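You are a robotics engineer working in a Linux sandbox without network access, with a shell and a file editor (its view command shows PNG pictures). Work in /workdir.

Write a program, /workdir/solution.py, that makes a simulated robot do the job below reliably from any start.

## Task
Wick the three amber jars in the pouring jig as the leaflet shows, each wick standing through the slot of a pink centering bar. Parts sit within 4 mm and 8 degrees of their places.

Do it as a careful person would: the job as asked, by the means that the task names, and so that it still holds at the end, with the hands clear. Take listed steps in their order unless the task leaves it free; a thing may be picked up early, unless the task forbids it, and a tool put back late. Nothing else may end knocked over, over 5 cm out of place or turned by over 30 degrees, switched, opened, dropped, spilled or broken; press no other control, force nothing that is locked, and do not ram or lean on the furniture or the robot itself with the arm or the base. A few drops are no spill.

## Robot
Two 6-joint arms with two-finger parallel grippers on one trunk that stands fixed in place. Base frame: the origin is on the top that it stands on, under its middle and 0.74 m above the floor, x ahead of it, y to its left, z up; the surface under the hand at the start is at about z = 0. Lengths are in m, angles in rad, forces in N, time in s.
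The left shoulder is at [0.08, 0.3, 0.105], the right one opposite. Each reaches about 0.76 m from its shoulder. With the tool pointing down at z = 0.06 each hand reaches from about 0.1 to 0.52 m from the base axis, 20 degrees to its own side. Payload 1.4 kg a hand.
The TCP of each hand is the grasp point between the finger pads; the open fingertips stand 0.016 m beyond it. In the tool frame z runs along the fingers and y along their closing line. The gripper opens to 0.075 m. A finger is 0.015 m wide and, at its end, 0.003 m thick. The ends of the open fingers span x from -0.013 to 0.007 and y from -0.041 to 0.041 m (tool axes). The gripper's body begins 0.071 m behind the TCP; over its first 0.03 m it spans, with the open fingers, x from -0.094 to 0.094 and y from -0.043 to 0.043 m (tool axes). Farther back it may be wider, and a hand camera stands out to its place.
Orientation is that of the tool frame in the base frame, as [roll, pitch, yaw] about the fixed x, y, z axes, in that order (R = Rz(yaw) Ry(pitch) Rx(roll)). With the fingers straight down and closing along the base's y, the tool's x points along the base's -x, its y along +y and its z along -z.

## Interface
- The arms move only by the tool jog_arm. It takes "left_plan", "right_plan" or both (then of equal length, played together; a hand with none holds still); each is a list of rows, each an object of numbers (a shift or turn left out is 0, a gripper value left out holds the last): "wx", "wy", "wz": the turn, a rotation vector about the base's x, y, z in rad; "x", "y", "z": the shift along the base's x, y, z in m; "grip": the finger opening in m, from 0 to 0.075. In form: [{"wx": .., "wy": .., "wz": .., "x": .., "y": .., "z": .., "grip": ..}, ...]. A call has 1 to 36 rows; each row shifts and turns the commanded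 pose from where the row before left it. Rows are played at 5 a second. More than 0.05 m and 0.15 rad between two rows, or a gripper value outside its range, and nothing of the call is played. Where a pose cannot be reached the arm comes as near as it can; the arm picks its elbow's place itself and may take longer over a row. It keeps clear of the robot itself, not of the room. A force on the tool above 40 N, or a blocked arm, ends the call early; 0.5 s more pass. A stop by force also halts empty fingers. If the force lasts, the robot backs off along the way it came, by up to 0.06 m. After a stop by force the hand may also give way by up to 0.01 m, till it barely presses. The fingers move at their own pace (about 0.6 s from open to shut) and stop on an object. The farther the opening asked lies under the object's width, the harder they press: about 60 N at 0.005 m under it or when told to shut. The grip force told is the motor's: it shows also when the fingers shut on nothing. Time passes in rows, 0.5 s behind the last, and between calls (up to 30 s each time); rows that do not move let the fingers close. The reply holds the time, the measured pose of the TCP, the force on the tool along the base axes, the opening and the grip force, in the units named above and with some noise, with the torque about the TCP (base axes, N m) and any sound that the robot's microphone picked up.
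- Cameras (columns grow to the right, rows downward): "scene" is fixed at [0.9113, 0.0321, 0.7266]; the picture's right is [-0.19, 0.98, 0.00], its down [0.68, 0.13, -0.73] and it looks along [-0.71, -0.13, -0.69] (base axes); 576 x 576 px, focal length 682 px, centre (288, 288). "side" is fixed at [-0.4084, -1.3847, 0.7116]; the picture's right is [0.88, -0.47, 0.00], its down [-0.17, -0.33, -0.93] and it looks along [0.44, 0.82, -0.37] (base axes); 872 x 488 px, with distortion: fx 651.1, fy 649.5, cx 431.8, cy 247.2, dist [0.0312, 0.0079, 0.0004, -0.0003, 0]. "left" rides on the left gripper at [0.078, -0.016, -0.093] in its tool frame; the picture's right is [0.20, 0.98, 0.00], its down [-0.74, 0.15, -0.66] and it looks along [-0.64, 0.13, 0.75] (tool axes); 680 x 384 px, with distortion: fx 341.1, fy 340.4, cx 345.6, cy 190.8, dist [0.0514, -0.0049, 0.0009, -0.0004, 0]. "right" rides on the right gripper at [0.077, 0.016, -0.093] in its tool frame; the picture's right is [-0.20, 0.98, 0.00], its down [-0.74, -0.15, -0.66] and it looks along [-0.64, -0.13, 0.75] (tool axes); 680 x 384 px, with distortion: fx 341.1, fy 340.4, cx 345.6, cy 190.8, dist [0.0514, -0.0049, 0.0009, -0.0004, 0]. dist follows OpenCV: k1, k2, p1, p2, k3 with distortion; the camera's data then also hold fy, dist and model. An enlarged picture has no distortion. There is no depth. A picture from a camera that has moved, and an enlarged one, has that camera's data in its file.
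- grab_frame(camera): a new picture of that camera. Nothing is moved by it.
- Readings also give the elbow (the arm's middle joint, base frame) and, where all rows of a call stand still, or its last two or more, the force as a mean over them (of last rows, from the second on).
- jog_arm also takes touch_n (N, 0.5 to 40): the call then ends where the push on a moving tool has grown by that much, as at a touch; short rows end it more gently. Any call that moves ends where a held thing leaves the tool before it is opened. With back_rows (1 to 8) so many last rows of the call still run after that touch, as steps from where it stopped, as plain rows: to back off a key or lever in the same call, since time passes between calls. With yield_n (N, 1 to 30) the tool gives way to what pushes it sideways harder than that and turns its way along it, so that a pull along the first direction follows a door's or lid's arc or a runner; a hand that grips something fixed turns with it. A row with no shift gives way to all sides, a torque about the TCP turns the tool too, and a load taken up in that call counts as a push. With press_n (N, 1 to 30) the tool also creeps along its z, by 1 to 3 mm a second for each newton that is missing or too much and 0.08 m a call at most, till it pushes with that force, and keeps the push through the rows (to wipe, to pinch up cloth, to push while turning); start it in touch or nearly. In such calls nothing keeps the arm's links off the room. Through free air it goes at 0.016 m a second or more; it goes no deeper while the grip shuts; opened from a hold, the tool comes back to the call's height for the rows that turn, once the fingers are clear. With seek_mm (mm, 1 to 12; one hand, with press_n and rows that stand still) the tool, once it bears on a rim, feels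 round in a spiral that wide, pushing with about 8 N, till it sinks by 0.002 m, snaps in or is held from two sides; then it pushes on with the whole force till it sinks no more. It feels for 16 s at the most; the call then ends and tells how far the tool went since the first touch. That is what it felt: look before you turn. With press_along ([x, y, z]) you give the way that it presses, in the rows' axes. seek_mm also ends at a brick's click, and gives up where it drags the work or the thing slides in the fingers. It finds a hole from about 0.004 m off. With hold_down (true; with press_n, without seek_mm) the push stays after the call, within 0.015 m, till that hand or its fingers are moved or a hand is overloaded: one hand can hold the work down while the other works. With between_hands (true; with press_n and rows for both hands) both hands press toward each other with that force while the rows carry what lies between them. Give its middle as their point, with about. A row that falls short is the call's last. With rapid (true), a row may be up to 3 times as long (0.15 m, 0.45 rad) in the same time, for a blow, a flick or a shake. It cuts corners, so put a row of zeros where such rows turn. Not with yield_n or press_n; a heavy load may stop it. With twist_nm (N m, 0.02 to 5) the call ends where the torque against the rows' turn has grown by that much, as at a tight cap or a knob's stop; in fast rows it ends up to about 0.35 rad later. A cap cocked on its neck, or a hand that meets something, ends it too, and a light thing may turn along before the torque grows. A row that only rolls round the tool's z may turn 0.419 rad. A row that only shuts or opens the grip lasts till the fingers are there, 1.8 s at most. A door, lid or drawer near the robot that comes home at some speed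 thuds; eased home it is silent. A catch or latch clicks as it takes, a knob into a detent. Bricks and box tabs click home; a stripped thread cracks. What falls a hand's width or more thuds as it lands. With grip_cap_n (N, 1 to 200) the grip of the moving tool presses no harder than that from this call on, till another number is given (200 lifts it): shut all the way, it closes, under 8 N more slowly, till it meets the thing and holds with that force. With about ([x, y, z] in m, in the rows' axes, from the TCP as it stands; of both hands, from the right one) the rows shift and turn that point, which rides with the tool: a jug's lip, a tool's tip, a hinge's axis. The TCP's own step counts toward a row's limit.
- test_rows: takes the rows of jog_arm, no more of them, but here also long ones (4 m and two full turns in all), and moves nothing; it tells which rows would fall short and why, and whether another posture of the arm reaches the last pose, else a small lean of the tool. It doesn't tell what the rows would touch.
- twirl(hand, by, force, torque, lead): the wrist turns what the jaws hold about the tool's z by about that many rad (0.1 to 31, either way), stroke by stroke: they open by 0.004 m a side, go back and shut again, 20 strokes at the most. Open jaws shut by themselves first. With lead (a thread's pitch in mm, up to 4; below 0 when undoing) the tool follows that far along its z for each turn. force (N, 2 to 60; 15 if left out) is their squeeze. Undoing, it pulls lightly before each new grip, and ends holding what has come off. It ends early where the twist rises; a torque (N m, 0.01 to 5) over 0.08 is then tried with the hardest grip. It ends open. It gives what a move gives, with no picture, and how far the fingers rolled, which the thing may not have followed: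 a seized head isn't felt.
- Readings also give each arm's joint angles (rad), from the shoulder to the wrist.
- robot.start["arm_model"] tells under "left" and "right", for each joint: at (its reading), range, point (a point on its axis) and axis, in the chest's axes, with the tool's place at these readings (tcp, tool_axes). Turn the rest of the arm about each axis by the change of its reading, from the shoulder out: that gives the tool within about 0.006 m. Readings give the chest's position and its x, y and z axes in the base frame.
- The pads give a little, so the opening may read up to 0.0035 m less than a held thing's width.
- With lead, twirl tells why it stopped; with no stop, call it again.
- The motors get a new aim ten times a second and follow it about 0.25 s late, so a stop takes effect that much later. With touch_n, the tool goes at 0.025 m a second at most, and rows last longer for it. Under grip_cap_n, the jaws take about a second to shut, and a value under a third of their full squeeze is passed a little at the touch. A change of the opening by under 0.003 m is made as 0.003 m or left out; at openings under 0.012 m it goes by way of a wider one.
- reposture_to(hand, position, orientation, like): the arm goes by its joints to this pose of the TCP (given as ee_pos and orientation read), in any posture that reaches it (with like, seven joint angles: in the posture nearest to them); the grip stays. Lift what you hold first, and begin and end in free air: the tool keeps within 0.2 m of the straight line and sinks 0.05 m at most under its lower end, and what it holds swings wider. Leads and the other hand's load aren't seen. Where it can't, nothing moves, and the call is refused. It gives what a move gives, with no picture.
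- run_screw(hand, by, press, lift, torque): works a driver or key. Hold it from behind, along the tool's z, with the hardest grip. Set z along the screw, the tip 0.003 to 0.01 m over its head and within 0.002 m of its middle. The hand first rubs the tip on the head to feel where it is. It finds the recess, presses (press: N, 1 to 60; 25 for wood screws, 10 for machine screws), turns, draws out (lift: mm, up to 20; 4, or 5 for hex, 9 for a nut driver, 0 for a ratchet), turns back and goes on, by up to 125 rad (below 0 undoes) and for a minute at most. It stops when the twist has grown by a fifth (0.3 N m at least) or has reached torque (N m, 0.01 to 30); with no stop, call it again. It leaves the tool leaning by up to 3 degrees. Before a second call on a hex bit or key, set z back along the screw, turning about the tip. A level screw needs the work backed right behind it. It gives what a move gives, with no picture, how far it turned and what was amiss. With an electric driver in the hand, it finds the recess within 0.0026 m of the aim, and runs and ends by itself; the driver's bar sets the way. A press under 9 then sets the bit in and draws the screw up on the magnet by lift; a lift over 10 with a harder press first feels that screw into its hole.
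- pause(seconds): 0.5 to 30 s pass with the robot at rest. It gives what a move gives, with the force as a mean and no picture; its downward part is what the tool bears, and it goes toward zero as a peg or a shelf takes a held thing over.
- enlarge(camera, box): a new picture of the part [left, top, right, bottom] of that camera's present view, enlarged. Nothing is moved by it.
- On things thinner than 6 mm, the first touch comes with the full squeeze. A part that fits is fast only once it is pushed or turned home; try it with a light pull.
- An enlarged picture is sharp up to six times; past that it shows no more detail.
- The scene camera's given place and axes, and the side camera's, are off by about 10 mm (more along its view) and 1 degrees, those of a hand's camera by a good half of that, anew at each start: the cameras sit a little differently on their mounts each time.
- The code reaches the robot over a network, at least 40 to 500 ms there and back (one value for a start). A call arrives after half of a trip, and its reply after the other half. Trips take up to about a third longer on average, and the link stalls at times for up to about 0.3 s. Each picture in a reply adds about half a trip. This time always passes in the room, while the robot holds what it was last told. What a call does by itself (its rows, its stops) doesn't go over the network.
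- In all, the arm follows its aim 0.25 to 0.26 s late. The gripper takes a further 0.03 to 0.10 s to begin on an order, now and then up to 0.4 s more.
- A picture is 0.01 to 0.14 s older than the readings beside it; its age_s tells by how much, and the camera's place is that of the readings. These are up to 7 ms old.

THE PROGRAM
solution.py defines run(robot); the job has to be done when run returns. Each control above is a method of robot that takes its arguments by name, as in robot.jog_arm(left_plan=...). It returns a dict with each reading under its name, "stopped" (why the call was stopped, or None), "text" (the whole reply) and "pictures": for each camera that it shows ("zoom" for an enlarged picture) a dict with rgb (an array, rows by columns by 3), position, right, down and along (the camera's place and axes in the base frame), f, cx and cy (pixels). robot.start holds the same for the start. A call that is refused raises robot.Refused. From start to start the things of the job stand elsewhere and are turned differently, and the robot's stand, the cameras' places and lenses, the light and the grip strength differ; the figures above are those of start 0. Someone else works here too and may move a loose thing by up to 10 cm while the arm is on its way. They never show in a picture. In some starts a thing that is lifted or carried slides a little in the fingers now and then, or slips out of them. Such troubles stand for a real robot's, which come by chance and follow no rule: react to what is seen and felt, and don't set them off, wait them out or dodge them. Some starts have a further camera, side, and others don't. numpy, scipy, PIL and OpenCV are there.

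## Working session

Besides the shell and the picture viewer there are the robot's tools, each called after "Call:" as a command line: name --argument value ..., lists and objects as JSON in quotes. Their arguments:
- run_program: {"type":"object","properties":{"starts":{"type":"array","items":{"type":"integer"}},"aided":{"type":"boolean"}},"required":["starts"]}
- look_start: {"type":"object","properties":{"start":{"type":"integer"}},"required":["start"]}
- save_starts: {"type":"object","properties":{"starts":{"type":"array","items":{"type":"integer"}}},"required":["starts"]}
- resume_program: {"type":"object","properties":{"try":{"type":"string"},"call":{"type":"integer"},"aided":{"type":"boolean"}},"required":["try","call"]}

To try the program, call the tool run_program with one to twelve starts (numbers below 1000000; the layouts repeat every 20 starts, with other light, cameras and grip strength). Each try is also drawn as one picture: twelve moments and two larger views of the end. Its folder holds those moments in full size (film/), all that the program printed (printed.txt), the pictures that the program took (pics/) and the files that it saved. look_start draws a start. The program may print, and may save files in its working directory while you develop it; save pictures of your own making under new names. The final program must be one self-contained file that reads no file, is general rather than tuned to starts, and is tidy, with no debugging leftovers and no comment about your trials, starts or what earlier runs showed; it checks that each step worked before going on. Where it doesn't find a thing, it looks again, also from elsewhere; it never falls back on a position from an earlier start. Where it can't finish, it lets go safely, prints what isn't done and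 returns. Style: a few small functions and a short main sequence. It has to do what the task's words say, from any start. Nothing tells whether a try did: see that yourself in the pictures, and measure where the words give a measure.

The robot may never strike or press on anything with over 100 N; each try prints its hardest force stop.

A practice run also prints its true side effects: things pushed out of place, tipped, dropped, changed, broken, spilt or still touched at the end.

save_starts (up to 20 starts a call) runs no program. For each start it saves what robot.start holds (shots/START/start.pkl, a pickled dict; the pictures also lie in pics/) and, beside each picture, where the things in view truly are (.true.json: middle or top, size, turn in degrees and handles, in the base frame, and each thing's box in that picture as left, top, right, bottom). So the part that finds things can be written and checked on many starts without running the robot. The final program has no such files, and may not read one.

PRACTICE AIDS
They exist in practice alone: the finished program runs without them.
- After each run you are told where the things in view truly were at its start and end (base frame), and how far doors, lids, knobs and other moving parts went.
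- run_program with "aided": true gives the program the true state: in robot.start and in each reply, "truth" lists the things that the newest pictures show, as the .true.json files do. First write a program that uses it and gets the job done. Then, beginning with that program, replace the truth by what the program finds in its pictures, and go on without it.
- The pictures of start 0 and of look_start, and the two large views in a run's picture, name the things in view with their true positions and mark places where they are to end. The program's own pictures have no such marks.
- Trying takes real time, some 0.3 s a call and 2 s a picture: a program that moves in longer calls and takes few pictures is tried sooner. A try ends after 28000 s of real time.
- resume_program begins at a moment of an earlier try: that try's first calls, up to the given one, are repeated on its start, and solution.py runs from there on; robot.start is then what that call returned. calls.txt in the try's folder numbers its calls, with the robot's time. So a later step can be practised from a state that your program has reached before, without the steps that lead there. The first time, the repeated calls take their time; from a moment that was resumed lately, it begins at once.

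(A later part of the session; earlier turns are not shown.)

```bash
cd /workdir && cat src/i_planning.py src/j_handling.py src/k_main.py
```

```text
# ---------------------------------------------------------------- planning

BACK, HOVER, RELEASE = 0.045, 0.009, 0.011
Move = namedtuple('Move', 'cost arm thing grasp take goal entry')
NO_MOVE = Move(np.inf, *[None] * 6)


def backed(T, distance=BACK):
    """The tool's pose drawn back along the fingers."""
    return T @ pose(-distance * Z)


def easiest(cell, arm, takes, rise, but):
    """Of tool poses the one that the arm takes best, also drawn back and raised: its cost and index."""
    costs, poses, gaps = map(np.array, zip(*takes))
    ways = np.array([poses, poses @ backed(np.eye(4)), pose(rise * Z) @ poses])
    q, margin = arm.chain.solve(ways)
    margin, reach = margin.reshape(3, -1).min(0), norm(poses[:, :2, 3] - arm.shoulder.T[:2, 3], axis=1)
    costs = costs + 0.15 * q[:len(poses), 5] ** 2 + 3 * reach ** 2 + np.maximum(0, 2 - margin / (6 * DEG)) ** 2
    for failed in cell.shunned:
        costs += 5 * np.all(np.abs(ways - failed) < (0.2, 0.2, 0.2, 0.012), axis=(2, 3)).any(0)
    best, obstacles = (np.inf, 0), cell.obstacles(arm, but)
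    for i in np.argsort(costs):
        if margin[i] > 2 * DEG and costs[i] < best[0] and arm.room(poses[i], gaps[i], []) > MM:
            room = min(arm.room(T, gaps[i], obstacles + arm.links(q[i])[:1]) for T in ways[:, i])
            room = min(room, arm.room(shifted(ways[1, i], 0.07 * Z), gaps[i], obstacles) - 0.004)
            cost = costs[i] + max(0, 2 - room / 0.006) ** 2
            if room > MM and cost < best[0] and arm.may_go(poses[i], 0):
                best = min(best, (cost + 6 * (not arm.may_go(poses[i], 0.004)), i))
    return best


def taking(cell, arm, thing, grasp, place):
    """The easiest way to take the thing by this grasp where it lies so, in the thing's frame."""
    takes = [take._replace(T=turn @ take.T) for take in grasp.takes for turn in thing.kind.turns]
    cost, i = easiest(cell, arm, [take._replace(T=place @ take.T) for take in takes], 0.02, [thing, *cell.at(place)])
    return takes[i]._replace(cost=cost)


def leaving(cell, arm, grasp, goals, entry, but):
    """The cost of bringing a part to the easiest of the goals (each after its own cost), and that goal."""
    takes = [Take(cost, goal @ grasp.T, grasp.width + RELEASE) for cost, goal in goals]
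    cost, i = easiest(cell, arm, takes, entry + HOVER, but)
    return cost, goals[i][1]


def direct_moves(cell, kind, things, places):
    """For each thing and each place the easiest move between them."""
    table = [[NO_MOVE for _ in places] for _ in things]
    for arm, grasp in itertools.product(cell.arms, kind.grasps):
        takes = [taking(cell, arm, thing, grasp, thing.T) for thing in things]
        goals = [leaving(cell, arm, grasp, [(0, place @ turn) for turn in kind.turns], kind.entry, cell.at(place))
                 for place in places]
        for (row, thing, take), (k, (cost, goal)) in itertools.product(zip(table, things, takes), enumerate(goals)):
            if take.cost + cost < row[k].cost:
                row[k] = Move(take.cost + cost, arm, thing, grasp, take, goal, kind.entry)
    return table


def righting(cell, thing, place):
    """What it would cost to stand the thing upright from this pose."""
    grasps = [grasp for grasp in thing.kind.helpers if grasp.down[2, 2] > 0.9]
    return min(20, *(taking(cell, arm, thing, grasp, place).cost for arm in cell.arms for grasp in grasps))


def free_spots(cell, thing, radius):
    """Spots on the board before the jig with room for this radius, each after a cost for what lies near."""
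    spots = apply(cell.jig.T, np.array(box(range(-200, 201, 50), (105, 150), (0,))) * MM)
    others = np.vstack([apply(other.T, other.shape.cloud) for other in cell.things if other is not thing] + [-X])
    rooms = norm(spots[:, None, :2] - others[:, :2], axis=2).min(1) - radius
    roomy = [i for i in np.argsort(-rooms) if rooms[i] >= min(0.012, rooms.max())]
    return [(max(0, 3 - rooms[i] / 0.012) ** 2, spots[i]) for i in roomy]


def setting_down(cell, arm, thing, grasp):
    """The cost of setting the thing on a free spot, and the pose to leave it in."""
    standing = thing.kind.settled(grasp.down)[2, 2] > 0.5
    goals = [(cost, thing.kind.resting(R @ grasp.down, spot, cell.ground))
             for cost, spot in free_spots(cell, thing, norm(thing.shape.cloud @ grasp.down[:2].T, axis=1).max())
             for R in HEADINGS[::2 if standing else 4]]
    if not standing:
        goals = [(cost + righting(cell, thing, goal), goal) for cost, goal in goals[:64] if goal[0, 2] < 0.3]
    return leaving(cell, arm, grasp, goals, 0, [thing])


def relay(cell, thing):
    """A move that sets the thing on a free spot, where it is easier to take."""
    best = NO_MOVE
    for grasp, arm in itertools.product(thing.kind.grasps + thing.kind.helpers, cell.arms):
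        take = taking(cell, arm, thing, grasp, thing.T)
        if take.cost < best.cost:
            cost, goal = setting_down(cell, arm, thing, grasp)
            if take.cost + cost < best.cost:
                best = Move(take.cost + cost, arm, thing, grasp, take, goal, 0)
    return best


def cheapest(moves):
    return min(moves, key=lambda move: move.cost, default=NO_MOVE)


def next_move(cell, kind, things, places):
    """The next move toward filling the places with the things; what lies in a place's way goes first."""
    for place in places:
        blocking = [thing for other in KINDS[KINDS.index(kind):] for thing in cell.over(place) if thing.kind is other]
        if blocking:
            if len(blocking) > 1 or blocking[0].kind is not kind:
                return relay(cell, blocking[-1])
            things, places = blocking, [place]
            break
    table = direct_moves(cell, kind, things, places)
    pairings = [[row[k] for row, k in zip(table, order)] for order in itertools.permutations(range(len(places)))]
    move = cheapest(min(pairings, key=lambda moves: sum(min(move.cost, 30) for move in moves)))
    if move.cost < 20:
        return move
    return cheapest([move._replace(cost=move.cost - 15)] + [relay(cell, thing) for thing in things])


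def plan(cell, kind, things, places):
    """The next move; where none of the things can be taken, one that clears a neighbour away."""
    if not things:
        raise Trouble(f'a {kind.name} is not to be seen')
    move = next_move(cell, kind, things, places)
    if np.isinf(move.cost):
        loose = [other for other in cell.things if other not in things and cell.ground(other.T[None, :3, 3]) < JIG_TOP]
        near = [other for other in loose if min(norm((other.T - thing.T)[:2, 3]) for thing in things) < 0.09]
        move = cheapest(relay(cell, other) for other in near)
    if np.isinf(move.cost):
        raise Trouble(f'no {kind.name} can be taken where it lies')
    return move


# ---------------------------------------------------------------- handling

TIPPING = [pose(np.array((x, 0, z)) * MM) @ turned((0, tilt, 0))
           for x, z, tilt in ((2, 11, -7), (2, 5.2, -7), (-3, 5.2, -7), (-3, 0, 0), (0, 0, 0))]


def sight(cell, arm, thing, mm):
    """Measures a resting thing anew. Where it was given up before and found again, a fainter fit will do."""
    thing.loosen(mm)
    if cell.look(arm, [thing])[0] < (FAINT if cell.doubts(thing) else CLEAR):
        cell.forget(thing)
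        raise Trouble(f'a {thing.kind.name} is not where it was')


def approach(cell, move):
    """Brings the open fingers over the part, and looks whether all still lies where it did."""
    arm, thing = move.arm, move.thing
    cell.make_way(arm, [thing.T @ move.take.T, move.goal @ move.grasp.T])
    arm.grip(move.take.gap)
    arm.travel(backed(thing.T @ move.take.T), 0.13)
    views = [cell.refresh(arm), *cell.overview()]
    for other in [other for other in cell.things if absent(other, views, cell.solids())]:
        if absent(other, cell.close_views([other]), cell.solids()):
            cell.forget(other)
            raise Trouble(f'a {other.kind.name} has been moved')
    sight(cell, arm, thing, 4)
    arm.settle(backed(thing.T @ move.take.T, BACK - 0.008), 1.5 * MM)
    sight(cell, arm, thing, 2)


def let_go(arm, gap):
    """Opens the fingers and draws them back."""
    if arm.load:
        arm.load.loosen(2)
        arm.load = None
    arm.grip(min(OPEN, gap))
    arm.step(backed(arm.hand.T, 0.012))
    arm.step(arm.reachable(backed(arm.hand.T, BACK - 0.012)), 0.012)


def pick(cell, move):
    """Grips the part and lifts it clear of what it stood on or in."""
    arm, thing, grasp = move.arm, move.thing, move.grasp
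    holders = [place for place in cell.places(thing.kind) if thing in cell.at(place)]
    rise = max([0.01] + [(place - thing.T)[2, 3] + thing.kind.entry + HOVER for place in holders])
    if arm.advance(thing.T @ move.take.T, 0.008) < 0.004:
        arm.grip(0)
    if not arm.holds(grasp):
        let_go(arm, move.take.gap)
        cell.forget(thing)
        raise Trouble(f'the fingers did not get a {thing.kind.name}')
    arm.load, thing.grasp = thing, grasp
    thing.grip(arm, inv(grasp.T), 3)
    arm.step(arm.reachable(shifted(arm.hand.T, rise * Z)))


def line_up(cell, move):
    """Holds the part just over its goal, a bar over the wick's tip; returns that pose."""
    arm, thing, unclear = move.arm, move.thing, []
    things = [thing] + (cell.at(move.goal) if move.entry else [])
    over = shifted(move.goal, (move.entry + HOVER) * Z)
    arm.travel(shifted(over, 0.003 * Z) @ inv(thing.local))
    cell.refresh(arm)
    for mm in (3, 1.5, 1, 1):
        thing.grip(arm, thing.local, mm)
        for below in things[1:]:
            below.loosen(4 if below in unclear else 1)
        unclear = [other for other, score in zip(things, cell.look(arm, things)) if score < FAINT]
        if thing in unclear:
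            raise Trouble(f'the {thing.kind.name} does not sit in the fingers as it was gripped')
        for wick in set(things[1:]) & set(cell.all(WICKS)):
            over[:2, 3] = apply(wick.T, 0.046 * Z)[:2]
        if mm < 3 and not unclear and norm((over - thing.T)[:2, 3]) < 1.2 * MM:
            break
        arm.settle(over @ inv(thing.local))
    if unclear:
        cell.forget(unclear[0])
        raise Trouble(f'a {unclear[0].kind.name} does not show in its place')
    return over


def way_down(move, over):
    """The part's poses down to the goal. A bar is threaded on the wick, then tipped into the jar one end first."""
    if move.thing.kind is BARS and move.entry:
        return [shifted(over, -0.02 * Z), *(move.goal @ TIPPING)]
    return [move.goal]


def is_open(arm, jar):
    """Feels with the shut fingertips whether a standing jar is open at the top."""
    above = pose(jar.T[:3, 3] + 0.058 * Z, tool_down(arm.bearing(jar.T[:3, 3]), 10 * DEG))
    arm.travel(above)
    arm.grip(0.004)
    short = arm.advance(shifted(above, -0.026 * Z))
    arm.step(above)
    return short < 0.005


def lower(cell, move):
    """Brings the part down to its goal; where it is held up, backs out and lines it up again."""
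    arm, thing = move.arm, move.thing
    for slack in (1.6 * MM, 2 * MM, 4 * MM) if move.entry else (6 * MM,) * 2:
        way, mark = way_down(move, line_up(cell, move)), len(arm.trail)
        if all(arm.advance(T @ inv(thing.local), 0.004) < 0.006 for T in way) and (thing.T - move.goal)[2, 3] < slack:
            return
        arm.retrace(mark)
    raise Trouble(f'the {thing.kind.name} does not go down')


def put(cell, move):
    """Sets the part down, lets go of it and looks how it stands. A bar's slot has drawn its wick to the middle."""
    arm, thing = move.arm, move.thing
    lower(cell, move)
    let_go(arm, move.grasp.width + RELEASE)
    if not move.entry:
        thing.local = thing.kind.resting(thing.kind.settled(thing.T[:3, :3]), thing.T[:3, 3], cell.ground)
    thing.level, thing.seatings = True, thing.seatings + bool(move.entry)
    sight(cell, arm, thing, 1.5 if move.entry else 7)
    for wick in set(cell.at(move.goal)) & set(cell.all(WICKS)) if thing.kind is BARS and move.entry else []:
        wick.local = shifted(move.goal, (WICKS.seat - BARS.seat) * Z)
    if thing.upright and not thing.sure:
        thing.local, thing.sure = thing.T @ turned((0 if is_open(arm, thing) else 180, 0, 0)), True
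    cell.park(arm)


def unload(cell):
    """Sets down whatever a hand still holds: on a free spot or, with no way there, right below."""
    for arm in [arm for arm in cell.arms if arm.load]:
        thing = arm.load
        goal = setting_down(cell, arm, thing, thing.grasp)[1]
        try:
            arm.travel(shifted(goal, 0.02 * Z) @ inv(thing.local))
        except Trouble:
            if not arm.load:
                raise
            cell.shunned.append(arm.hand.T)
            goal = thing.kind.resting(thing.T[:3, :3], thing.T[:3, 3], cell.ground)
        arm.advance(goal @ inv(thing.local))
        let_go(arm, thing.grasp.width + RELEASE)
        cell.forget(thing)


# ---------------------------------------------------------------- the job

def misfit(thing, place):
    """How far a thing is from a place, as a share of what is allowed."""
    off = inv(place) @ thing.T
    turn = 0 if thing.kind is JARS else np.arcsin(min(1, abs(off[1, 0])))
    return max(norm(off[:3, 3] * (1, 1, 1.3)) / 0.004, max(np.arccos(np.clip(off[2, 2], -1, 1)), turn) / (8 * DEG))


def seated(thing, place):
    """Whether it is well within what is allowed; once it has been set in again, less to spare will do."""
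    return misfit(thing, place) < 0.6 + 0.15 * np.clip(thing.seatings, 1, 3)


def pending(cell, kind):
    """The things of a kind that are not in a place, and the places that lack one."""
    things, places = cell.all(kind), cell.places(kind)
    return ([thing for thing in things if not any(seated(thing, place) for place in places)],
            [place for place in places if not any(seated(thing, place) for thing in things)])


def take_stock(cell, near):
    """Looks for the things that are not accounted for: near where they were given up, then all over the table."""
    views = [cell.refresh(arm) for arm in cell.arms] if near else []
    for arm in cell.arms if cell.surveys else []:
        views += cell.park(arm)
    if near:
        around = cell.doubted[-1] * (X + Y) + np.array(ring(0.11, 0.01, 8) + ring(0.09, 0.09, 8))
        views += cell.overview() + cell.zooms(around)
        spots = SPOTS[norm(SPOTS[:, None, :2] - np.array(cell.doubted)[-3:, :2], axis=2).min(1) < 0.13]
        find_all(cell, views, spots)
    if len(cell.things) < 9:
        find_all(cell, views + cell.survey(), SPOTS)


def inspect(cell):
    """Measures everything once more, with the hands clear."""
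    for arm in cell.arms:
        cell.park(arm)
    for place in cell.places(JARS):
        things = cell.at(place)
        for thing in things:
            thing.loosen(2 if thing.kind is WICKS else 1)
        for thing, score in zip(things, cell.look(cell.arms[0], things)):
            if score < CLEAR:
                cell.forget(thing)
                raise Trouble(f'a {thing.kind.name} does not show in its place')


def next_kind(cell):
    return next((kind for kind in KINDS if pending(cell, kind)[1]), None)


def proceed(cell, failures):
    """Makes the next move of the job, from what is seen now: jars first, then wicks, then bars."""
    unload(cell)
    if len(cell.things) < 9 and (failures or cell.surveys < 3):
        take_stock(cell, near=bool(cell.doubted) and failures < 3)
    kind = next_kind(cell)
    if kind:
        move = plan(cell, kind, *pending(cell, kind))
        approach(cell, move)
        pick(cell, move)
        put(cell, move)
    if not next_kind(cell):
        inspect(cell)


def withdraw(cell):
    """Leaves the hands empty and clear of the work."""
    unload(cell)
    for arm in cell.arms:
        cell.park(arm)


def attempt(step, cell, *arguments):
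    """Runs a step and tells whether it went through; the pose that it failed at is shunned from then on."""
    try:
        step(cell, *arguments)
        return True
    except (Trouble, cell.robot.Refused) as trouble:
        print('Trouble:', trouble)
        cell.shunned.append(cell.aim)
        return False


def work(cell):
    """Goes on till the job is done or too many moves in a row have failed."""
    failures = 0
    for _ in range(50):
        failures = 0 if attempt(proceed, cell, failures) else failures + 1
        if failures > 7 or not failures and not next_kind(cell):
            break
    any(attempt(withdraw, cell) for _ in range(3))


def report(cell):
    for kind in KINDS:
        left = len(pending(cell, kind)[1]) if cell.jig else 3
        print(f'Not done: {left} of the 3 {kind.name}s not in place.' if left else f'All {kind.name}s are in place.')


def run(robot):
    cell = Cell(robot)
    if attempt(Cell.start, cell):
        work(cell)
    report(cell)
```

```bash
cd /workdir; cat dev/logger.py dev/recorder.py dev/resume.py dev/snap.py build.sh; tail -30 runs/026_start207/calls.txt | cut -c1-200
```

```text
# ---- dev only: log to dbg.txt
_DBG = []
def dbg(*a):
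    _DBG.append(' '.join(str(x) for x in a))
    if globals().get('ECHO'): print(_DBG[-1], flush=True)
    else: open('dbg.txt', 'a').write(_DBG[-1] + '\n')
_NAMES = {'amber jar': 'jar', 'wooden wick': 'wick', 'centering bar': 'bar'}
def _n(cell): return '#%d' % (cell.robot.i if getattr(type(cell.robot), 'replay', 0) else len(cell.robot.log))
def _truth(cell):
    tr = cell.robot.truth or []
    for t in tr:
        if t['name'] == 'pouring jig': cell._jig = t['centre']
    return tr
def _err(cell, thing):
    tr = _truth(cell)
    if not hasattr(cell, '_jig'): return ''
    j = cell._jig
    T = np.array([[0, 1, 0, j[0]], [-1, 0, 0, j[1]], [0, 0, 1, 0.012], [0, 0, 0, 1.]]) @ inv(cell.jig.T) @ thing.T
    ts = [t for t in tr if _NAMES.get(t['name']) == thing.kind.name]
    if not ts: return 'unseen'
    t = min(ts, key=lambda t: norm(T[:3, 3] - t['centre'])); d = (T[:3, 3] - t['centre']) * 1000
    if norm(d) > 25: return 'FAR(%.0f %.0f %.0f)' % tuple(T[:3, 3] * 1000)
    yaw = np.degrees(np.arctan2(T[1, 0], T[0, 0])); tilt = np.degrees(np.arccos(np.clip(T[2, 2], -1, 1)))
    return 'err(%.1f %.1f %.1f' % tuple(d) + ('' if thing.kind is JARS else ' y%.0f' % ((yaw - t['yaw'] + 90) % 180 - 90)) + ' t%.0f/%d z%.0f)' % (tilt, t['tilt'], t['centre'][2] * 1000)
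def _tw(T): return '[%.1f %.1f %.1f|%.1f %.1f %.1f]' % tuple(to_twist(T) / ([MM] * 3 + [DEG] * 3))
def _wrap(owner, name):
    def deco(f):
        old = owner[name] if isinstance(owner, dict) else getattr(owner, name)
        new = lambda *a, **k: f(old, *a, **k)
        if isinstance(owner, dict): owner[name] = new
        else: setattr(owner, name, new)
    return deco
@_wrap(Cell, 'look')
def _(old, cell, arm, things, *a, **k):
    h0, l0, n0 = arm.hand.T, [t.local for t in things], _n(cell)
    r = old(cell, arm, things, *a, **k)
    dbg(n0, '  look hand', _tw(inv(h0) @ arm.hand.T), *['| %s %.2f %s %s' % (t.kind.name, s, _err(cell, t), 'held' + _tw(t.local @ t.grasp.T) if t.parent else 'd' + _tw(inv(l) @ t.local)) for t, s, l in zip(things, r, l0)])
    return r
@_wrap(Cell, 'fix')
def _(old, cell, arm, view, q):
    h0 = view.parent.T; r = old(cell, arm, view, q); _truth(cell)
    dbg(_n(cell), '  fix', r, _tw(inv(h0) @ view.parent.T)); return r
@_wrap(Arm, 'advance')
def _(old, arm, T, *a, **k):
    n0 = _n(arm.cell)
    r = old(arm, T, *a, **k); dbg(n0, _n(arm.cell), '  advance short %.1f' % (r / MM), _tw(inv(T) @ arm.hand.T)); return r
@_wrap(Arm, 'settle')
def _(old, arm, T, *a, **k):
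    n0 = _n(arm.cell)
    r = old(arm, T, *a, **k); dbg(n0, _n(arm.cell), '  settle', _tw(inv(T) @ arm.hand.T)); return r
@_wrap(Arm, 'grip')
def _(old, arm, gap, *a, **k):
    h0 = arm.hand.T
    r = old(arm, gap, *a, **k); dbg(_n(arm.cell), '  grip %.1f -> %.1f' % (gap / MM, arm.gap / MM), _tw(inv(h0) @ arm.hand.T)); return r
@_wrap(Arm, 'jog')
def _(old, arm, *a, **k):
    r = old(arm, *a, **k)
    if r: dbg(_n(arm.cell), '  STOPPED', r)
    return r
@_wrap(globals(), 'plan')
def _(old, cell, kind, *a):
    m = old(cell, kind, *a)
    dbg(_n(cell), 'PLAN', m.arm.side, m.thing.kind.name, (m.thing.T[:3, 3] * 1000).round(), '->', (m.goal[:3, 3] * 1000).round(), 'relay' * (not m.entry), 'g%d cost %.1f' % ((m.thing.kind.grasps + m.thing.kind.helpers).index(m.grasp), m.cost)); return m
@_wrap(globals(), 'find')
def _(old, cell, kind, views, spots):
    known = cell.all(kind); r = old(cell, kind, views, spots)
    if len(known) < 3: dbg(_n(cell), 'FIND', kind.name, len(known), '->', len(cell.all(kind)), *[_err(cell, t) for t in cell.all(kind) if t not in known])
    return r
_tinit = Trouble.__init__
def _trouble(self, *a):
    _tinit(self, *a); dbg('TROUBLE', *a)
Trouble.__init__ = _trouble
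_SNAPS = []
def _snap(cell, what, arm, things=()):
    gi = lambda t: None if t.grasp is None else (t.kind.grasps + t.kind.helpers).index(t.grasp)
    _SNAPS.append(dict(n=int(_n(cell)[1:]), what=what, arm=cell.arms.index(arm), focus=[cell.things.index(t) for t in things],
        arms=[dict(q=a.q, gap=a.gap, errors=a.chain.errors, cov=a.chain.cov, mount=a.mount, reading=a.reading) for a in cell.arms],
        things=[dict(kind=KINDS.index(t.kind), local=t.local, prior=t.prior, cov=t.cov, level=t.level, grasp=gi(t),
                     held=[i for i, a in enumerate(cell.arms) if a.load is t]) for t in cell.things],
        scene_ok=None in cell.cameras, greys={k: list(v) for k, v in cell.greys.items()}, jig=cell.jig.T, scene=(cell.scene.prior, cell.scene.cov), truejig=getattr(cell, '_jig', None)))
@_wrap(Cell, 'look')
def _(old, cell, arm, things, *a, **k):
    _snap(cell, 'look', arm, things); return old(cell, arm, things, *a, **k)
@_wrap(Cell, 'refresh')
def _(old, cell, arm):
    _snap(cell, 'refresh', arm); return old(cell, arm)
@_wrap(Cell, 'view')
def _(old, cell, *a, **k):
    v = old(cell, *a, **k)
    if v: v.n = int(_n(cell)[1:]) - 1
    return v
_SHAPES = {id(v): k for k, v in globals().items() if isinstance(v, Shape)} | {id(v): k for k, v in FINGERS.items()}
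@_wrap(globals(), 'find_in_places')
def _(old, cell, kind, views):
    if kind is JARS:
        _snap(cell, 'find', cell.arms[0]); _SNAPS[-1].update(doubted=list(cell.doubted), views=[(v.n, v.T, [(_SHAPES[id(b.shape)], b.T) for b in v.blockers]) for v in views], whites=[v.white for v in views])
    known = cell.all(kind); old(cell, kind, views)
    if len(cell.all(kind)) > len(known): dbg(_n(cell), 'FOUND IN PLACE', kind.name, *[_err(cell, t) for t in cell.all(kind) if t not in known])

# ---- dev only
import pickle, time, traceback
np.set_printoptions(precision=1, suppress=True, linewidth=200)
class Recorder:
    def __init__(self, robot):
        self._r, self.start, self.Refused, self.log, self.truth = robot, robot.start, robot.Refused, [], robot.start.get('truth')
    def __getattr__(self, name):
        def call(**kw):
            try: r = getattr(self._r, name)(**kw)
            except self.Refused as e:
                self.log.append((name, kw, str(e))); raise
            k = {a: b for a, b in r.items() if a != 'pictures'}
            k['pictures'] = {c: {a: b for a, b in p.items() if a != 'rgb'} for c, p in (r.get('pictures') or {}).items()}
            self.log.append((name, kw, k))
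            if r.get('truth'): self.truth = r['truth']
            return r
        return call
_run = run
def run(robot):
    if type(robot).__name__ == 'Replay': return _run(robot)
    rec = Recorder(robot)
    try: _run(rec)
    except Exception: traceback.print_exc()
    finally:
        pickle.dump(dict(start=robot.start, log=rec.log, snaps=globals().get('_SNAPS')), open('log.pkl', 'wb'))
        print('cpu %.0f s, calls %d, pictures %d' % (time.process_time(), len(rec.log), sum(1 for e in rec.log if e[0] in ('grab_frame', 'enlarge'))))

# ---- dev only: goes on from the last snapshot of an earlier try before a call
def _resume(robot, folder, call):
    L = pickle.load(open(folder + '/log.pkl', 'rb')); s = [s for s in L['snaps'] if s['n'] <= call][-1]
    now = robot.start; robot.start = L['start']; c = Cell(robot); c.surveys = 1
    c.jig = Body(s['jig'], JIG); c.board, c.leaflet = Body(c.jig.T, BOARD), [Body(c.jig.T, LEAFLET)]; c.fixed += [c.jig, c.board]
    c.scene.expect(*s['scene']); c.cameras += [None] * s.get('scene_ok', True); c._jig = s['truejig']
    for a, d in zip(c.arms, s['arms']):
        a.q, a.mount = d['q'], d['mount']; a.chain.errors, a.chain.cov = d['errors'], d['cov']; a.fixes = 9; a.read(now)
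    for d in s['things']:
        if not d['held']: c.things.append(Thing(KINDS[d['kind']], d['local'], d['level'])); c.things[-1].sure = True
    return c
def _run(robot):
    c = _resume(robot, *RESUME)
    if len(c.things) < 9: take_stock(c, False)
    work(c)
    print([len(pending(c, k)[1]) for k in KINDS])
"""Rebuilds the program's state at a look of an earlier run, with today's code."""
from tools import *
exec(load_src('k')); ECHO=True
exec(open('/workdir/dev/logger.py').read().split('_SNAPS = []')[0])
class Missing(Exception): pass
class Still:
    replay=True
    def __init__(s,R,n):
        s.start,s.R,s.i,s.truth=R.start,R,n,None; s.group=[]
        while n<len(R.log) and R.log[n][0] in('grab_frame','enlarge'):
            key=(R.log[n][0],R.log[n][1]['camera'])
            if key in [g[0] for g in s.group]: break
            s.group.append((key,n)); n+=1
        seen={}
        for _,k in s.group:
            for t in R.log[k][2].get('truth') or []: seen[t['name'],tuple(t['centre'])]=t
        s.truth=list(seen.values())
    def get(s,name,camera):
        for key,k in s.group:
            if key==(name,camera):
                r=dict(s.R.log[k][2]); r['pictures']={c:dict(p,rgb=cv2.imread(s.R.files[k])[:,:,::-1]) for c,p in r['pictures'].items()}; return r
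        raise Missing
    def grab_frame(s,camera): return s.get('grab_frame',camera)
    def enlarge(s,camera,box): return s.get('enlarge',camera)
VIEWS=[]
@_wrap(Cell,'view')
def _(old,cell,*a,**k):
    try: v=old(cell,*a,**k)
    except Missing: return None
    if v: VIEWS.append(v)
    return v
def load(run):
    R=Replay(run); R.snaps=pickle.load(open(glob.glob(f'/workdir/runs/{run}*')[0]+'/log.pkl','rb'))['snaps']; return R
def rebuild(R,s):
    c=Cell(Still(R,s['n'])); VIEWS.clear()
    c.jig=Body(s['jig'],JIG); c.board,c.leaflet=Body(c.jig.T,BOARD),[Body(c.jig.T,LEAFLET)]; c.fixed+=[c.jig,c.board]; c.scene.expect(*s['scene'])
    c.cameras+=[None]*s.get('scene_ok',True)
    c.greys=R.__dict__.setdefault('greys',c.greys); c.greys.update(s.get('greys',{}))
    if s['truejig'] is not None: c._jig=s['truejig']
    for a,d in zip(c.arms,s['arms']):
        a.q,a.gap,a.mount,a.reading=d['q'],d['gap'],d['mount'],d['reading']; a.chain.errors,a.chain.cov=d['errors'],d['cov']; a.fixes=9; a.renew()
    for d in s['things']:
        k=KINDS[d['kind']]; t=Thing(k,d['local'],d['level']); t.expect(d['prior'],d['cov']); t.local=d['local']
        t.grasp=None if d['grasp'] is None else (k.grasps+k.helpers)[d['grasp']]
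        for i in d['held']: c.arms[i].load=t; t.parent=c.arms[i].hand
        c.things.append(t)
    return c,c.arms[s['arm']],[c.things[i] for i in s['focus']]
def show(c,things,k=1):
    out=[]
    for v in VIEWS:
        im=np.ascontiguousarray(((v.image/255)**0.8*255).astype(np.uint8)[:,:,::-1])
        for ct in contours([(v,t) for t in things+[c.jig,c.board]],c.solids()):
            ct.scan(0.002); tr=ct.match(0.3)[1]
            for p,o,w in zip(ct.pixels,ct.outline,tr):
                q=np.round(p*16).astype(int); cv2.circle(im,(int(q[0]),int(q[1])),20,((0,255,0) if o else (255,255,0)) if w>0.2 else (255,0,0),-1,cv2.LINE_AA,4)
        out.append(im)
    return out
if __name__=='__main__':
    R=load(sys.argv[1]); ims=[]
    for n in map(int,sys.argv[2:]):
        s=[s for s in R.snaps if s['n']==n][0]; c,arm,things=rebuild(R,s)
        if s['what']=='look': c.look(arm,things)
        else: c.refresh(arm)
        ims+=show(c,things)
    tile(ims,min(3,len(ims)),size=(600,400))
#!/bin/bash
# build.sh [extra files]: solution.py = src/* + extras
cd /workdir; cat src/*.py "$@" > solution.py; python3 -c "import ast;ast.parse(open('solution.py').read())"; wc -l solution.py
372 520.1 s enlarge
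373 520.4 s enlarge
374 520.8 s enlarge
375 522.5 s jog_arm
376 523.4 s jog_arm
377 524.5 s jog_arm
378 525.4 s jog_arm
379 526.3 s jog_arm
380 527.3 s jog_arm
381 528.2 s jog_arm
382 529.2 s jog_arm
383 530.1 s jog_arm
384 531.1 s jog_arm
385 532.0 s jog_arm
386 533.0 s jog_arm
387 534.0 s jog_arm
388 534.9 s jog_arm
389 535.9 s jog_arm
390 536.8 s jog_arm
391 537.8 s jog_arm
392 539.1 s jog_arm
393 540.2 s jog_arm
394 541.6 s jog_arm
395 541.8 s enlarge
396 542.1 s enlarge
397 542.4 s enlarge
398 550.8 s jog_arm
399 552.1 s jog_arm
400 553.7 s jog_arm
401 553.9 s grab_frame
```

```bash
cd /workdir && cp solution.py /tmp/clean_026.py && ./build.sh dev/logger.py dev/recorder.py
```

```text
1766 solution.py
```

Call:
run_program --starts '[203,207]' --aided true

```text
start 203: the program ran to its end; ended at 597 s after 544 calls; force stops 0; side effects: none; picture: runs/027_start203/film.png
truly, at the start (base frame, m): amber jar middle [0.135, 0.008, 0.03], turned 134.0 degrees; wooden wick middle [0.345, 0.015, 0.058], turned -82.0 degrees; centering bar middle [0.266, -0.24, 0.02], turned -179.0 degrees; amber jar middle [0.332, 0.092, 0.042], turned 72.0 degrees; wooden wick middle [0.345, -0.045, 0.058], turned -100.0 degrees; centering bar middle [0.147, -0.169, 0.008], turned 83.0 degrees; amber jar middle [0.428, -0.056, 0.042], turned -100.0 degrees; wooden wick middle [0.345, -0.105, 0.058], turned -87.0 degrees; centering bar middle [0.409, -0.23, 0.02], turned -99.0 degrees; yellow tea towel middle [0.313, -0.442, 0.008], its own corners [[0.161, -0.397, 0.001], [0.163, -0.528, 0.001], [0.208, -0.487, 0.006], [0.374, -0.334, 0.001]], 35% lying open; wicking board middle [0.305, -0.02, 0.01], turned -90.0 degrees; leaflet middle [0.58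, -0.034, 0.133], turned -91.0 degrees; pouring jig middle [0.23, -0.02, 0.023], turned -90.0 degrees
truly, at the end (base frame, m): amber jar middle [0.23, -0.109, 0.048], turned 100.0 degrees; wooden wick middle [0.23, 0.068, 0.069], turned -91.0 degrees; centering bar middle [0.231, -0.021, 0.081], turned -90.0 degrees; amber jar middle [0.231, 0.068, 0.048], turned 75.0 degrees; wooden wick middle [0.231, -0.108, 0.069], turned -91.0 degrees; centering bar middle [0.147, -0.169, 0.008], turned 83.0 degrees; amber jar middle [0.23, -0.021, 0.048], turned -49.0 degrees; wooden wick middle [0.232, -0.02, 0.069], turned -91.0 degrees; centering bar middle [0.23, -0.109, 0.081], turned -90.0 degrees; yellow tea towel middle [0.313, -0.442, 0.008], its own corners [[0.161, -0.397, 0.001], [0.163, -0.528, 0.001], [0.208, -0.487, 0.006], [0.374, -0.334, 0.001]], 35% lying open; wicking board middle [0.305, -0.02, 0.01], turned -90.0 degrees; leaflet middle [0.58, -0.034, 0.133], turned -91.0 degrees; pouring jig middle [0.23, -0.02, 0.023], turned -90.0 degrees
Trouble: no bar can be taken where it lies
Trouble: no bar can be taken where it lies
Trouble: no bar can be taken where it lies
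Trouble: no bar can be taken where it lies
Trouble: no bar can be taken where it lies
Trouble: no bar can be taken where it lies
Trouble: no bar can be taken where it lies
Trouble: no bar can be taken where it lies
All jars are in place.
All wicks are in place.
Not done: 1 of the 3 bars not in place.
cpu 167 s, calls 544, pictures 173

start 207: the program ran to its end; ended at 766 s after 651 calls; force stops 0; side effects: none; picture: runs/027_start207/film.png
truly, at the start (base frame, m): amber jar middle [0.309, 0.304, 0.036], turned 78.0 degrees; wooden wick middle [0.395, 0.065, 0.058], turned -82.0 degrees; centering bar middle [0.338, -0.234, 0.016], turned 60.0 degrees; amber jar middle [0.474, -0.056, 0.042], turned -143.0 degrees; wooden wick middle [0.395, 0.005, 0.058], turned -100.0 degrees; centering bar middle [0.191, -0.033, 0.012], turned -94.0 degrees; amber jar middle [0.472, 0.176, 0.042], turned -180.0 degrees; wooden wick middle [0.395, -0.055, 0.058], turned -87.0 degrees; centering bar middle [0.476, -0.2, 0.02], turned 105.0 degrees; yellow tea towel middle [0.363, -0.392, 0.008], its own corners [[0.211, -0.347, 0.001], [0.213, -0.478, 0.001], [0.258, -0.437, 0.006], [0.424, -0.284, 0.001]], 35% lying open; wicking board middle [0.355, 0.03, 0.01], turned -90.0 degrees; pouring jig middle [0.28, 0.03, 0.023], turned -90.0 degrees; leaflet middle [0.632, 0.006, 0.133], turned -91.0 degrees
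truly, at the end (base frame, m): amber jar middle [0.28, 0.119, 0.048], turned 15.0 degrees; wooden wick middle [0.28, 0.119, 0.069], turned -91.0 degrees; centering bar middle [0.281, 0.029, 0.081], turned 90.0 degrees; amber jar middle [0.28, -0.059, 0.048], turned -133.0 degrees; wooden wick middle [0.28, 0.029, 0.069], turned -90.0 degrees; centering bar middle [0.28, 0.119, 0.081], turned -90.0 degrees; amber jar middle [0.28, 0.029, 0.048], turned 139.0 degrees; wooden wick middle [0.28, -0.058, 0.069], turned -89.0 degrees; centering bar middle [0.28, -0.059, 0.081], turned -90.0 degrees; yellow tea towel middle [0.363, -0.392, 0.008], its own corners [[0.211, -0.347, 0.001], [0.213, -0.478, 0.001], [0.258, -0.437, 0.006], [0.424, -0.284, 0.001]], 35% lying open; wicking board middle [0.355, 0.03, 0.01], turned -90.0 degrees; leaflet middle [0.632, 0.006, 0.133], turned -91.0 degrees; pouring jig middle [0.28, 0.03, 0.023], turned -90.0 degrees
All jars are in place.
All wicks are in place.
All bars are in place.
cpu 130 s, calls 651, pictures 212
```

```bash
cd /workdir && grep -n "PLAN\|FIND\|TROUBLE\|FOUND" runs/027_start203/dbg.txt | head -40; cat dev/t26.py; cat dev/tools.py
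```

```text
15:#35 FIND jar 0 -> 3 err(0.4 -0.3 0.5 t0/0 z42) err(0.2 0.1 0.3 t0/0 z42) err(-0.3 -0.2 0.4 t1/0 z30)
16:#35 FIND wick 0 -> 3 err(0.2 0.0 -0.1 y2 t0/0 z58) err(0.2 0.3 -0.2 y1 t0/0 z58) err(0.1 -0.1 -0.2 y-3 t0/0 z58)
17:#35 FIND bar 0 -> 3 err(-0.4 0.2 0.5 y-0 t1/0 z20) err(-0.1 -0.3 -0.8 y0 t2/0 z8) err(0.5 -0.1 -0.2 y0 t1/0 z20)
18:#57 PLAN right jar [135.  42.  30.] -> [231. -73.  48.]  g1 cost 0.5
35:#98 PLAN left jar [332. 128.  42.] -> [230. 103.  48.]  g1 cost 0.7
52:#140 PLAN right jar [429. -20.  43.] -> [230.  15.  48.]  g1 cost 1.0
71:#192 PLAN right wick [346.  -9.  58.] -> [231. -73.  69.]  g1 cost 1.3
88:#253 PLAN right wick [346. -69.  58.] -> [230.  15.  69.]  g2 cost 1.7
105:#308 PLAN left wick [345.  51.  58.] -> [230. 103.  69.]  g2 cost 1.9
122:#358 PLAN right bar [ 268. -204.   21.] -> [230.  15.  81.]  g4 cost 1.7
164:#484 PLAN right bar [ 412. -194.   20.] -> [231. -73.  81.]  g4 cost 2.5
186:TROUBLE no bar can be taken where it lies
187:TROUBLE no bar can be taken where it lies
188:TROUBLE no bar can be taken where it lies
189:TROUBLE no bar can be taken where it lies
190:TROUBLE no bar can be taken where it lies
191:TROUBLE no bar can be taken where it lies
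192:TROUBLE no bar can be taken where it lies
193:TROUBLE no bar can be taken where it lies
"""Whole jobs with a perfect robot and no pictures, things being moved at random: t26.py FIRST LAST"""
from t16 import *
LOG=[]
def jog(arm,rows):
    T=arm.reading
    for r in rows:
        if 'grip' in r: arm.gap=max(r['grip'],CUR[0].grasp.width) if r['grip']==0 else r['grip']; continue
        T=pose(T[:3,3]+[r.get(k,0) for k in 'xyz'],rot([r.get(k,0) for k in('wx','wy','wz')])@T[:3,:3])
    if ENDQ: arm.q=ENDQ.pop(); ENDQ.clear()
    arm.reading=arm.chain.frames(arm.q[None])[0][0]; arm.hand=Body(arm.chain.true_frames(arm.q[None])[0][0])
    if arm.load: arm.load.parent=arm.hand
ENDQ=[]; CUR=[None]
orows=Arm.rows
def rows(arm,path,*a): ENDQ[:]=[path[-1]]; return [{}]
Arm.rows=rows; Arm.jog=jog
Arm.may_go=lambda arm,T,n: norm(apply(T,-.12*Z)[:2]-arm.chain.points[0,:2])>0.122+n
Cell.refresh=lambda c,a:None; Cell.overview=lambda c:[]; Cell.look=lambda c,a,t:[.8]*len(t)
absent=lambda *a:False
def take_stock(c,near):
    for t in c.every:
        if t not in c.things: t.level=True; t.loosen(1); c.things.append(t)
is_open=lambda *a:True
oplan=plan
def plan(c,kind,things,places):
    m=oplan(c,kind,things,places); rng=c.rng
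    if rng.random()<0.5 and c.moves<5 and m.thing.upright:
        th=m.thing
        for _ in range(60):
            p=th.T[:3,3]+rot(rng.uniform(0,7)*Z)@X*rng.uniform(.03,.1); R=rot(rng.uniform(-.3,.3)*Z)@kind.settled(th.T[:3,:3]); T=kind.resting(R,p,c.ground); h=c.ground(apply(T,th.shape.cloud))
            if np.ptp(h)==0 and h[0]<JIG_TOP and p[0]>.12 and p[0]<.54 and clearance([Body(shifted(T,.02*Z),th.shape)],[o for o in c.things if o is not th]+[c.trunk]+[a.shoulder for a in c.arms],.02)>.008 and apply(inv(c.jig.T),apply(T,th.shape.cloud))[:,1].max()<.245 and clearance([Body(shifted(T,.005*Z),th.shape)],[c.jig])>.004:
                th.local=T; th.level=True; c.moves+=1; LOG.append('mv%s(%d,%d)'%(kind.name[0],p[0]*1000,p[1]*1000)); m=oplan(c,kind,things,places); break
    CUR[0]=m; LOG.append('%s%s%s'%(m.arm.side[0].upper(),m.thing.kind.name[0],'' if m.entry else '*')+('%.0f'%m.cost if m.cost>8 else '')); return m
omw=Cell.make_way
def mw(c,arm,poses):
    omw(c,arm,poses); o,=set(c.arms)-{arm}
    if norm((o.hand.T-c.station(o))[:3,3])>.02: LOG.append('aside')
Cell.make_way=mw
real=print
def print(*a,**k):
    t='['+' '.join(map(str,a[1:]))+']'
    if t not in LOG[-1:]: LOG.append(t)
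import t16
for k in 'absent take_stock is_open plan print'.split(): setattr(t16,k,globals()[k])
if __name__=='__main__':
  for n in range(int(sys.argv[1]),int(sys.argv[2])+1):
    c=make(n%20); c.rng=np.random.default_rng(n); c.moves=0 if n>=20 else 9; c.surveys=1; c.every=list(c.things); LOG.clear(); t0=time.time()
    for a in c.arms: a.reading=a.chain.frames(a.q[None])[0][0]
    work(c); real(n,'%.0fs'%(time.time()-t0),'FAIL' if next_kind(c) else 'ok',*LOG,flush=True)
import glob, pickle, json, sys, os
def load_src(upto='z'):
    code = ''.join(open(f).read() for f in sorted(glob.glob('/workdir/src/*.py')) if os.path.basename(f)[0] <= upto)
    open('/tmp/_lib.py', 'w').write(code)
    return compile(code, '/tmp/_lib.py', 'exec')
import numpy as np, cv2
np.set_printoptions(precision=2, suppress=True, linewidth=200)
def unpack(p):
    p = dict(p)
    if 'png' in p: p['rgb'] = cv2.imdecode(p['png'], 1)[:, :, ::-1]
    return p
def cam_pose(p):
    from scipy.spatial.transform import Rotation
    T = np.eye(4); T[:3, :3] = Rotation.from_matrix(np.column_stack([p['right'], p['down'], p['along']])).as_matrix(); T[:3, 3] = p['position']
    return T
def truth(i):
    T = {}
    for f in glob.glob(f'/workdir/shots/{i}/pics/*.true.json'):
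        for t in json.load(open(f))['things']: T[(t['name'], tuple(t['centre']))] = t
    return list(T.values())
def draw(view, conts, k=1, crop=None):
    im = np.ascontiguousarray(((view.image/255) ** 0.8 * 255).astype(np.uint8)[:, :, ::-1])
    im = cv2.resize(im, None, fx=k, fy=k, interpolation=cv2.INTER_CUBIC)
    for c in conts:
        for p, o in zip(c.pixels, c.outline):
            q = np.round(((p + 0.5) * k - 0.5) * 16).astype(int)
            cv2.circle(im, (int(q[0]), int(q[1])), 10, (0, 255, 0) if o else (255, 255, 0), -1, cv2.LINE_AA, 4)
    return im
def tile(ims, n, path='/workdir/view/a.png', size=None):
    if size: 
        out = []
        for i in ims:
            s = min(size[0] / i.shape[1], size[1] / i.shape[0]); j = cv2.resize(i, None, fx=s, fy=s, interpolation=cv2.INTER_AREA)
            o = np.zeros((size[1], size[0], 3), np.uint8); o[:j.shape[0], :j.shape[1]] = j[:size[1], :size[0]]; out.append(o)
        ims = out
    ims = list(ims)
    while len(ims) % n: ims.append(np.zeros_like(ims[0]))
    cv2.imwrite(path, np.vstack([np.hstack(ims[i:i + n]) for i in range(0, len(ims), n)]))
class Replay:
    replay = True
    class Refused(Exception): pass
    class End(BaseException): pass
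    def __init__(s, folder, strict=False):
        folder = glob.glob(f'/workdir/runs/{folder}*')[0] if not folder.startswith('/') else folder
        L = pickle.load(open(folder + '/log.pkl', 'rb')); s.start, s.log, s.i, s.truth = L['start'], L['log'], 0, L['start'].get('truth')
        fs = [f for f in sorted(glob.glob(folder + '/pics/*.png'), key=lambda f: int(os.path.basename(f).split('_')[0])) if not os.path.basename(f).startswith('000_')]
        s.files, k = {}, 0
        for i, e in enumerate(s.log):
            if isinstance(e[2], dict) and e[2]['pictures']: s.files[i] = fs[k]; k += 1
    def __getattr__(s, name):
        def call(**kw):
            while s.i < len(s.log) and s.log[s.i][0] != name and 'jog_arm' in (name, s.log[s.i][0]):
                if name == 'jog_arm': return s.last
                s.last = s.log[s.i][2]; s.i += 1
            if s.i >= len(s.log): raise Replay.End()
            n, k, r = s.log[s.i]
            assert n == name, (s.i, n, name)
            if isinstance(r, str): s.i += 1; raise Replay.Refused(r)
            r = dict(r)
            if r['pictures']: r['pictures'] = {c: dict(p, rgb=cv2.imread(s.files[s.i])[:, :, ::-1]) for c, p in r['pictures'].items()}
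            else: s.last = r
            if r.get('truth'): s.truth = r['truth']
            s.i += 1
            return r
        return call
NAMES = {'amber jar': 'jar', 'wooden wick': 'wick', 'centering bar': 'bar'}
def to_true(cell, truth):
    """transform from the cell's frame to the true base frame"""
    j = [t for t in truth if t['name'] == 'pouring jig'][0]['centre']
    T = np.array([[0, 1, 0, j[0]], [-1, 0, 0, j[1]], [0, 0, 1, 0.012], [0, 0, 0, 1.]])
    return T @ np.linalg.inv(cell.jig.T)
def compare(W, kind, T, truth):
    T = W @ T; ts = [t for t in truth if NAMES.get(t['name']) == kind]
    t = min(ts, key=lambda t: np.linalg.norm(T[:3, 3] - t['centre'])); d = (T[:3, 3] - t['centre']) * 1000
    if np.linalg.norm(d) > 25: return 'FALSE %s' % T[:3, 3]
    yaw = np.degrees(np.arctan2(T[1, 0], T[0, 0])); tilt = np.degrees(np.arccos(np.clip(T[2, 2], -1, 1)))
    return '(%.0f %.0f %.0f' % tuple(d) + ('' if kind == 'jar' else ' y%.0f' % ((yaw - t['yaw'] + 90) % 180 - 90)) + ' t%.0f/%d)' % (tilt, t['tilt'])
def crop(view, thing, others, contours, size=300, extra=()):
    pts = thing.shape.cloud @ thing.T[:3, :3].T + thing.T[:3, 3]; px = view.project(pts)[0]
    mid = (px.min(0) + px.max(0)) / 2; k = size / (np.ptp(px, axis=0).max() * 1.4 + 10)
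    M = np.array([[k, 0, size / 2 - k * mid[0]], [0, k, size / 2 - k * mid[1]]])
    im = cv2.warpAffine((np.clip(view.rgb, 0, 1) ** 0.8 * 255).astype(np.uint8)[:, :, ::-1], M, (size, size), flags=cv2.INTER_CUBIC)
    for c in contours([(view, t) for t in (thing, *extra)], others):
        c.scan(0.002); tr = c.match(0.3)[1]
        for p, o, w in zip(c.pixels, c.outline, tr):
            q = np.round((k * (p - mid) + size / 2) * 16).astype(int)
            cv2.circle(im, (int(q[0]), int(q[1])), 14, ((0, 255, 0) if o else (255, 255, 0)) if w > 0.2 else (255, 0, 0), -1, cv2.LINE_AA, 4)
    return im
```

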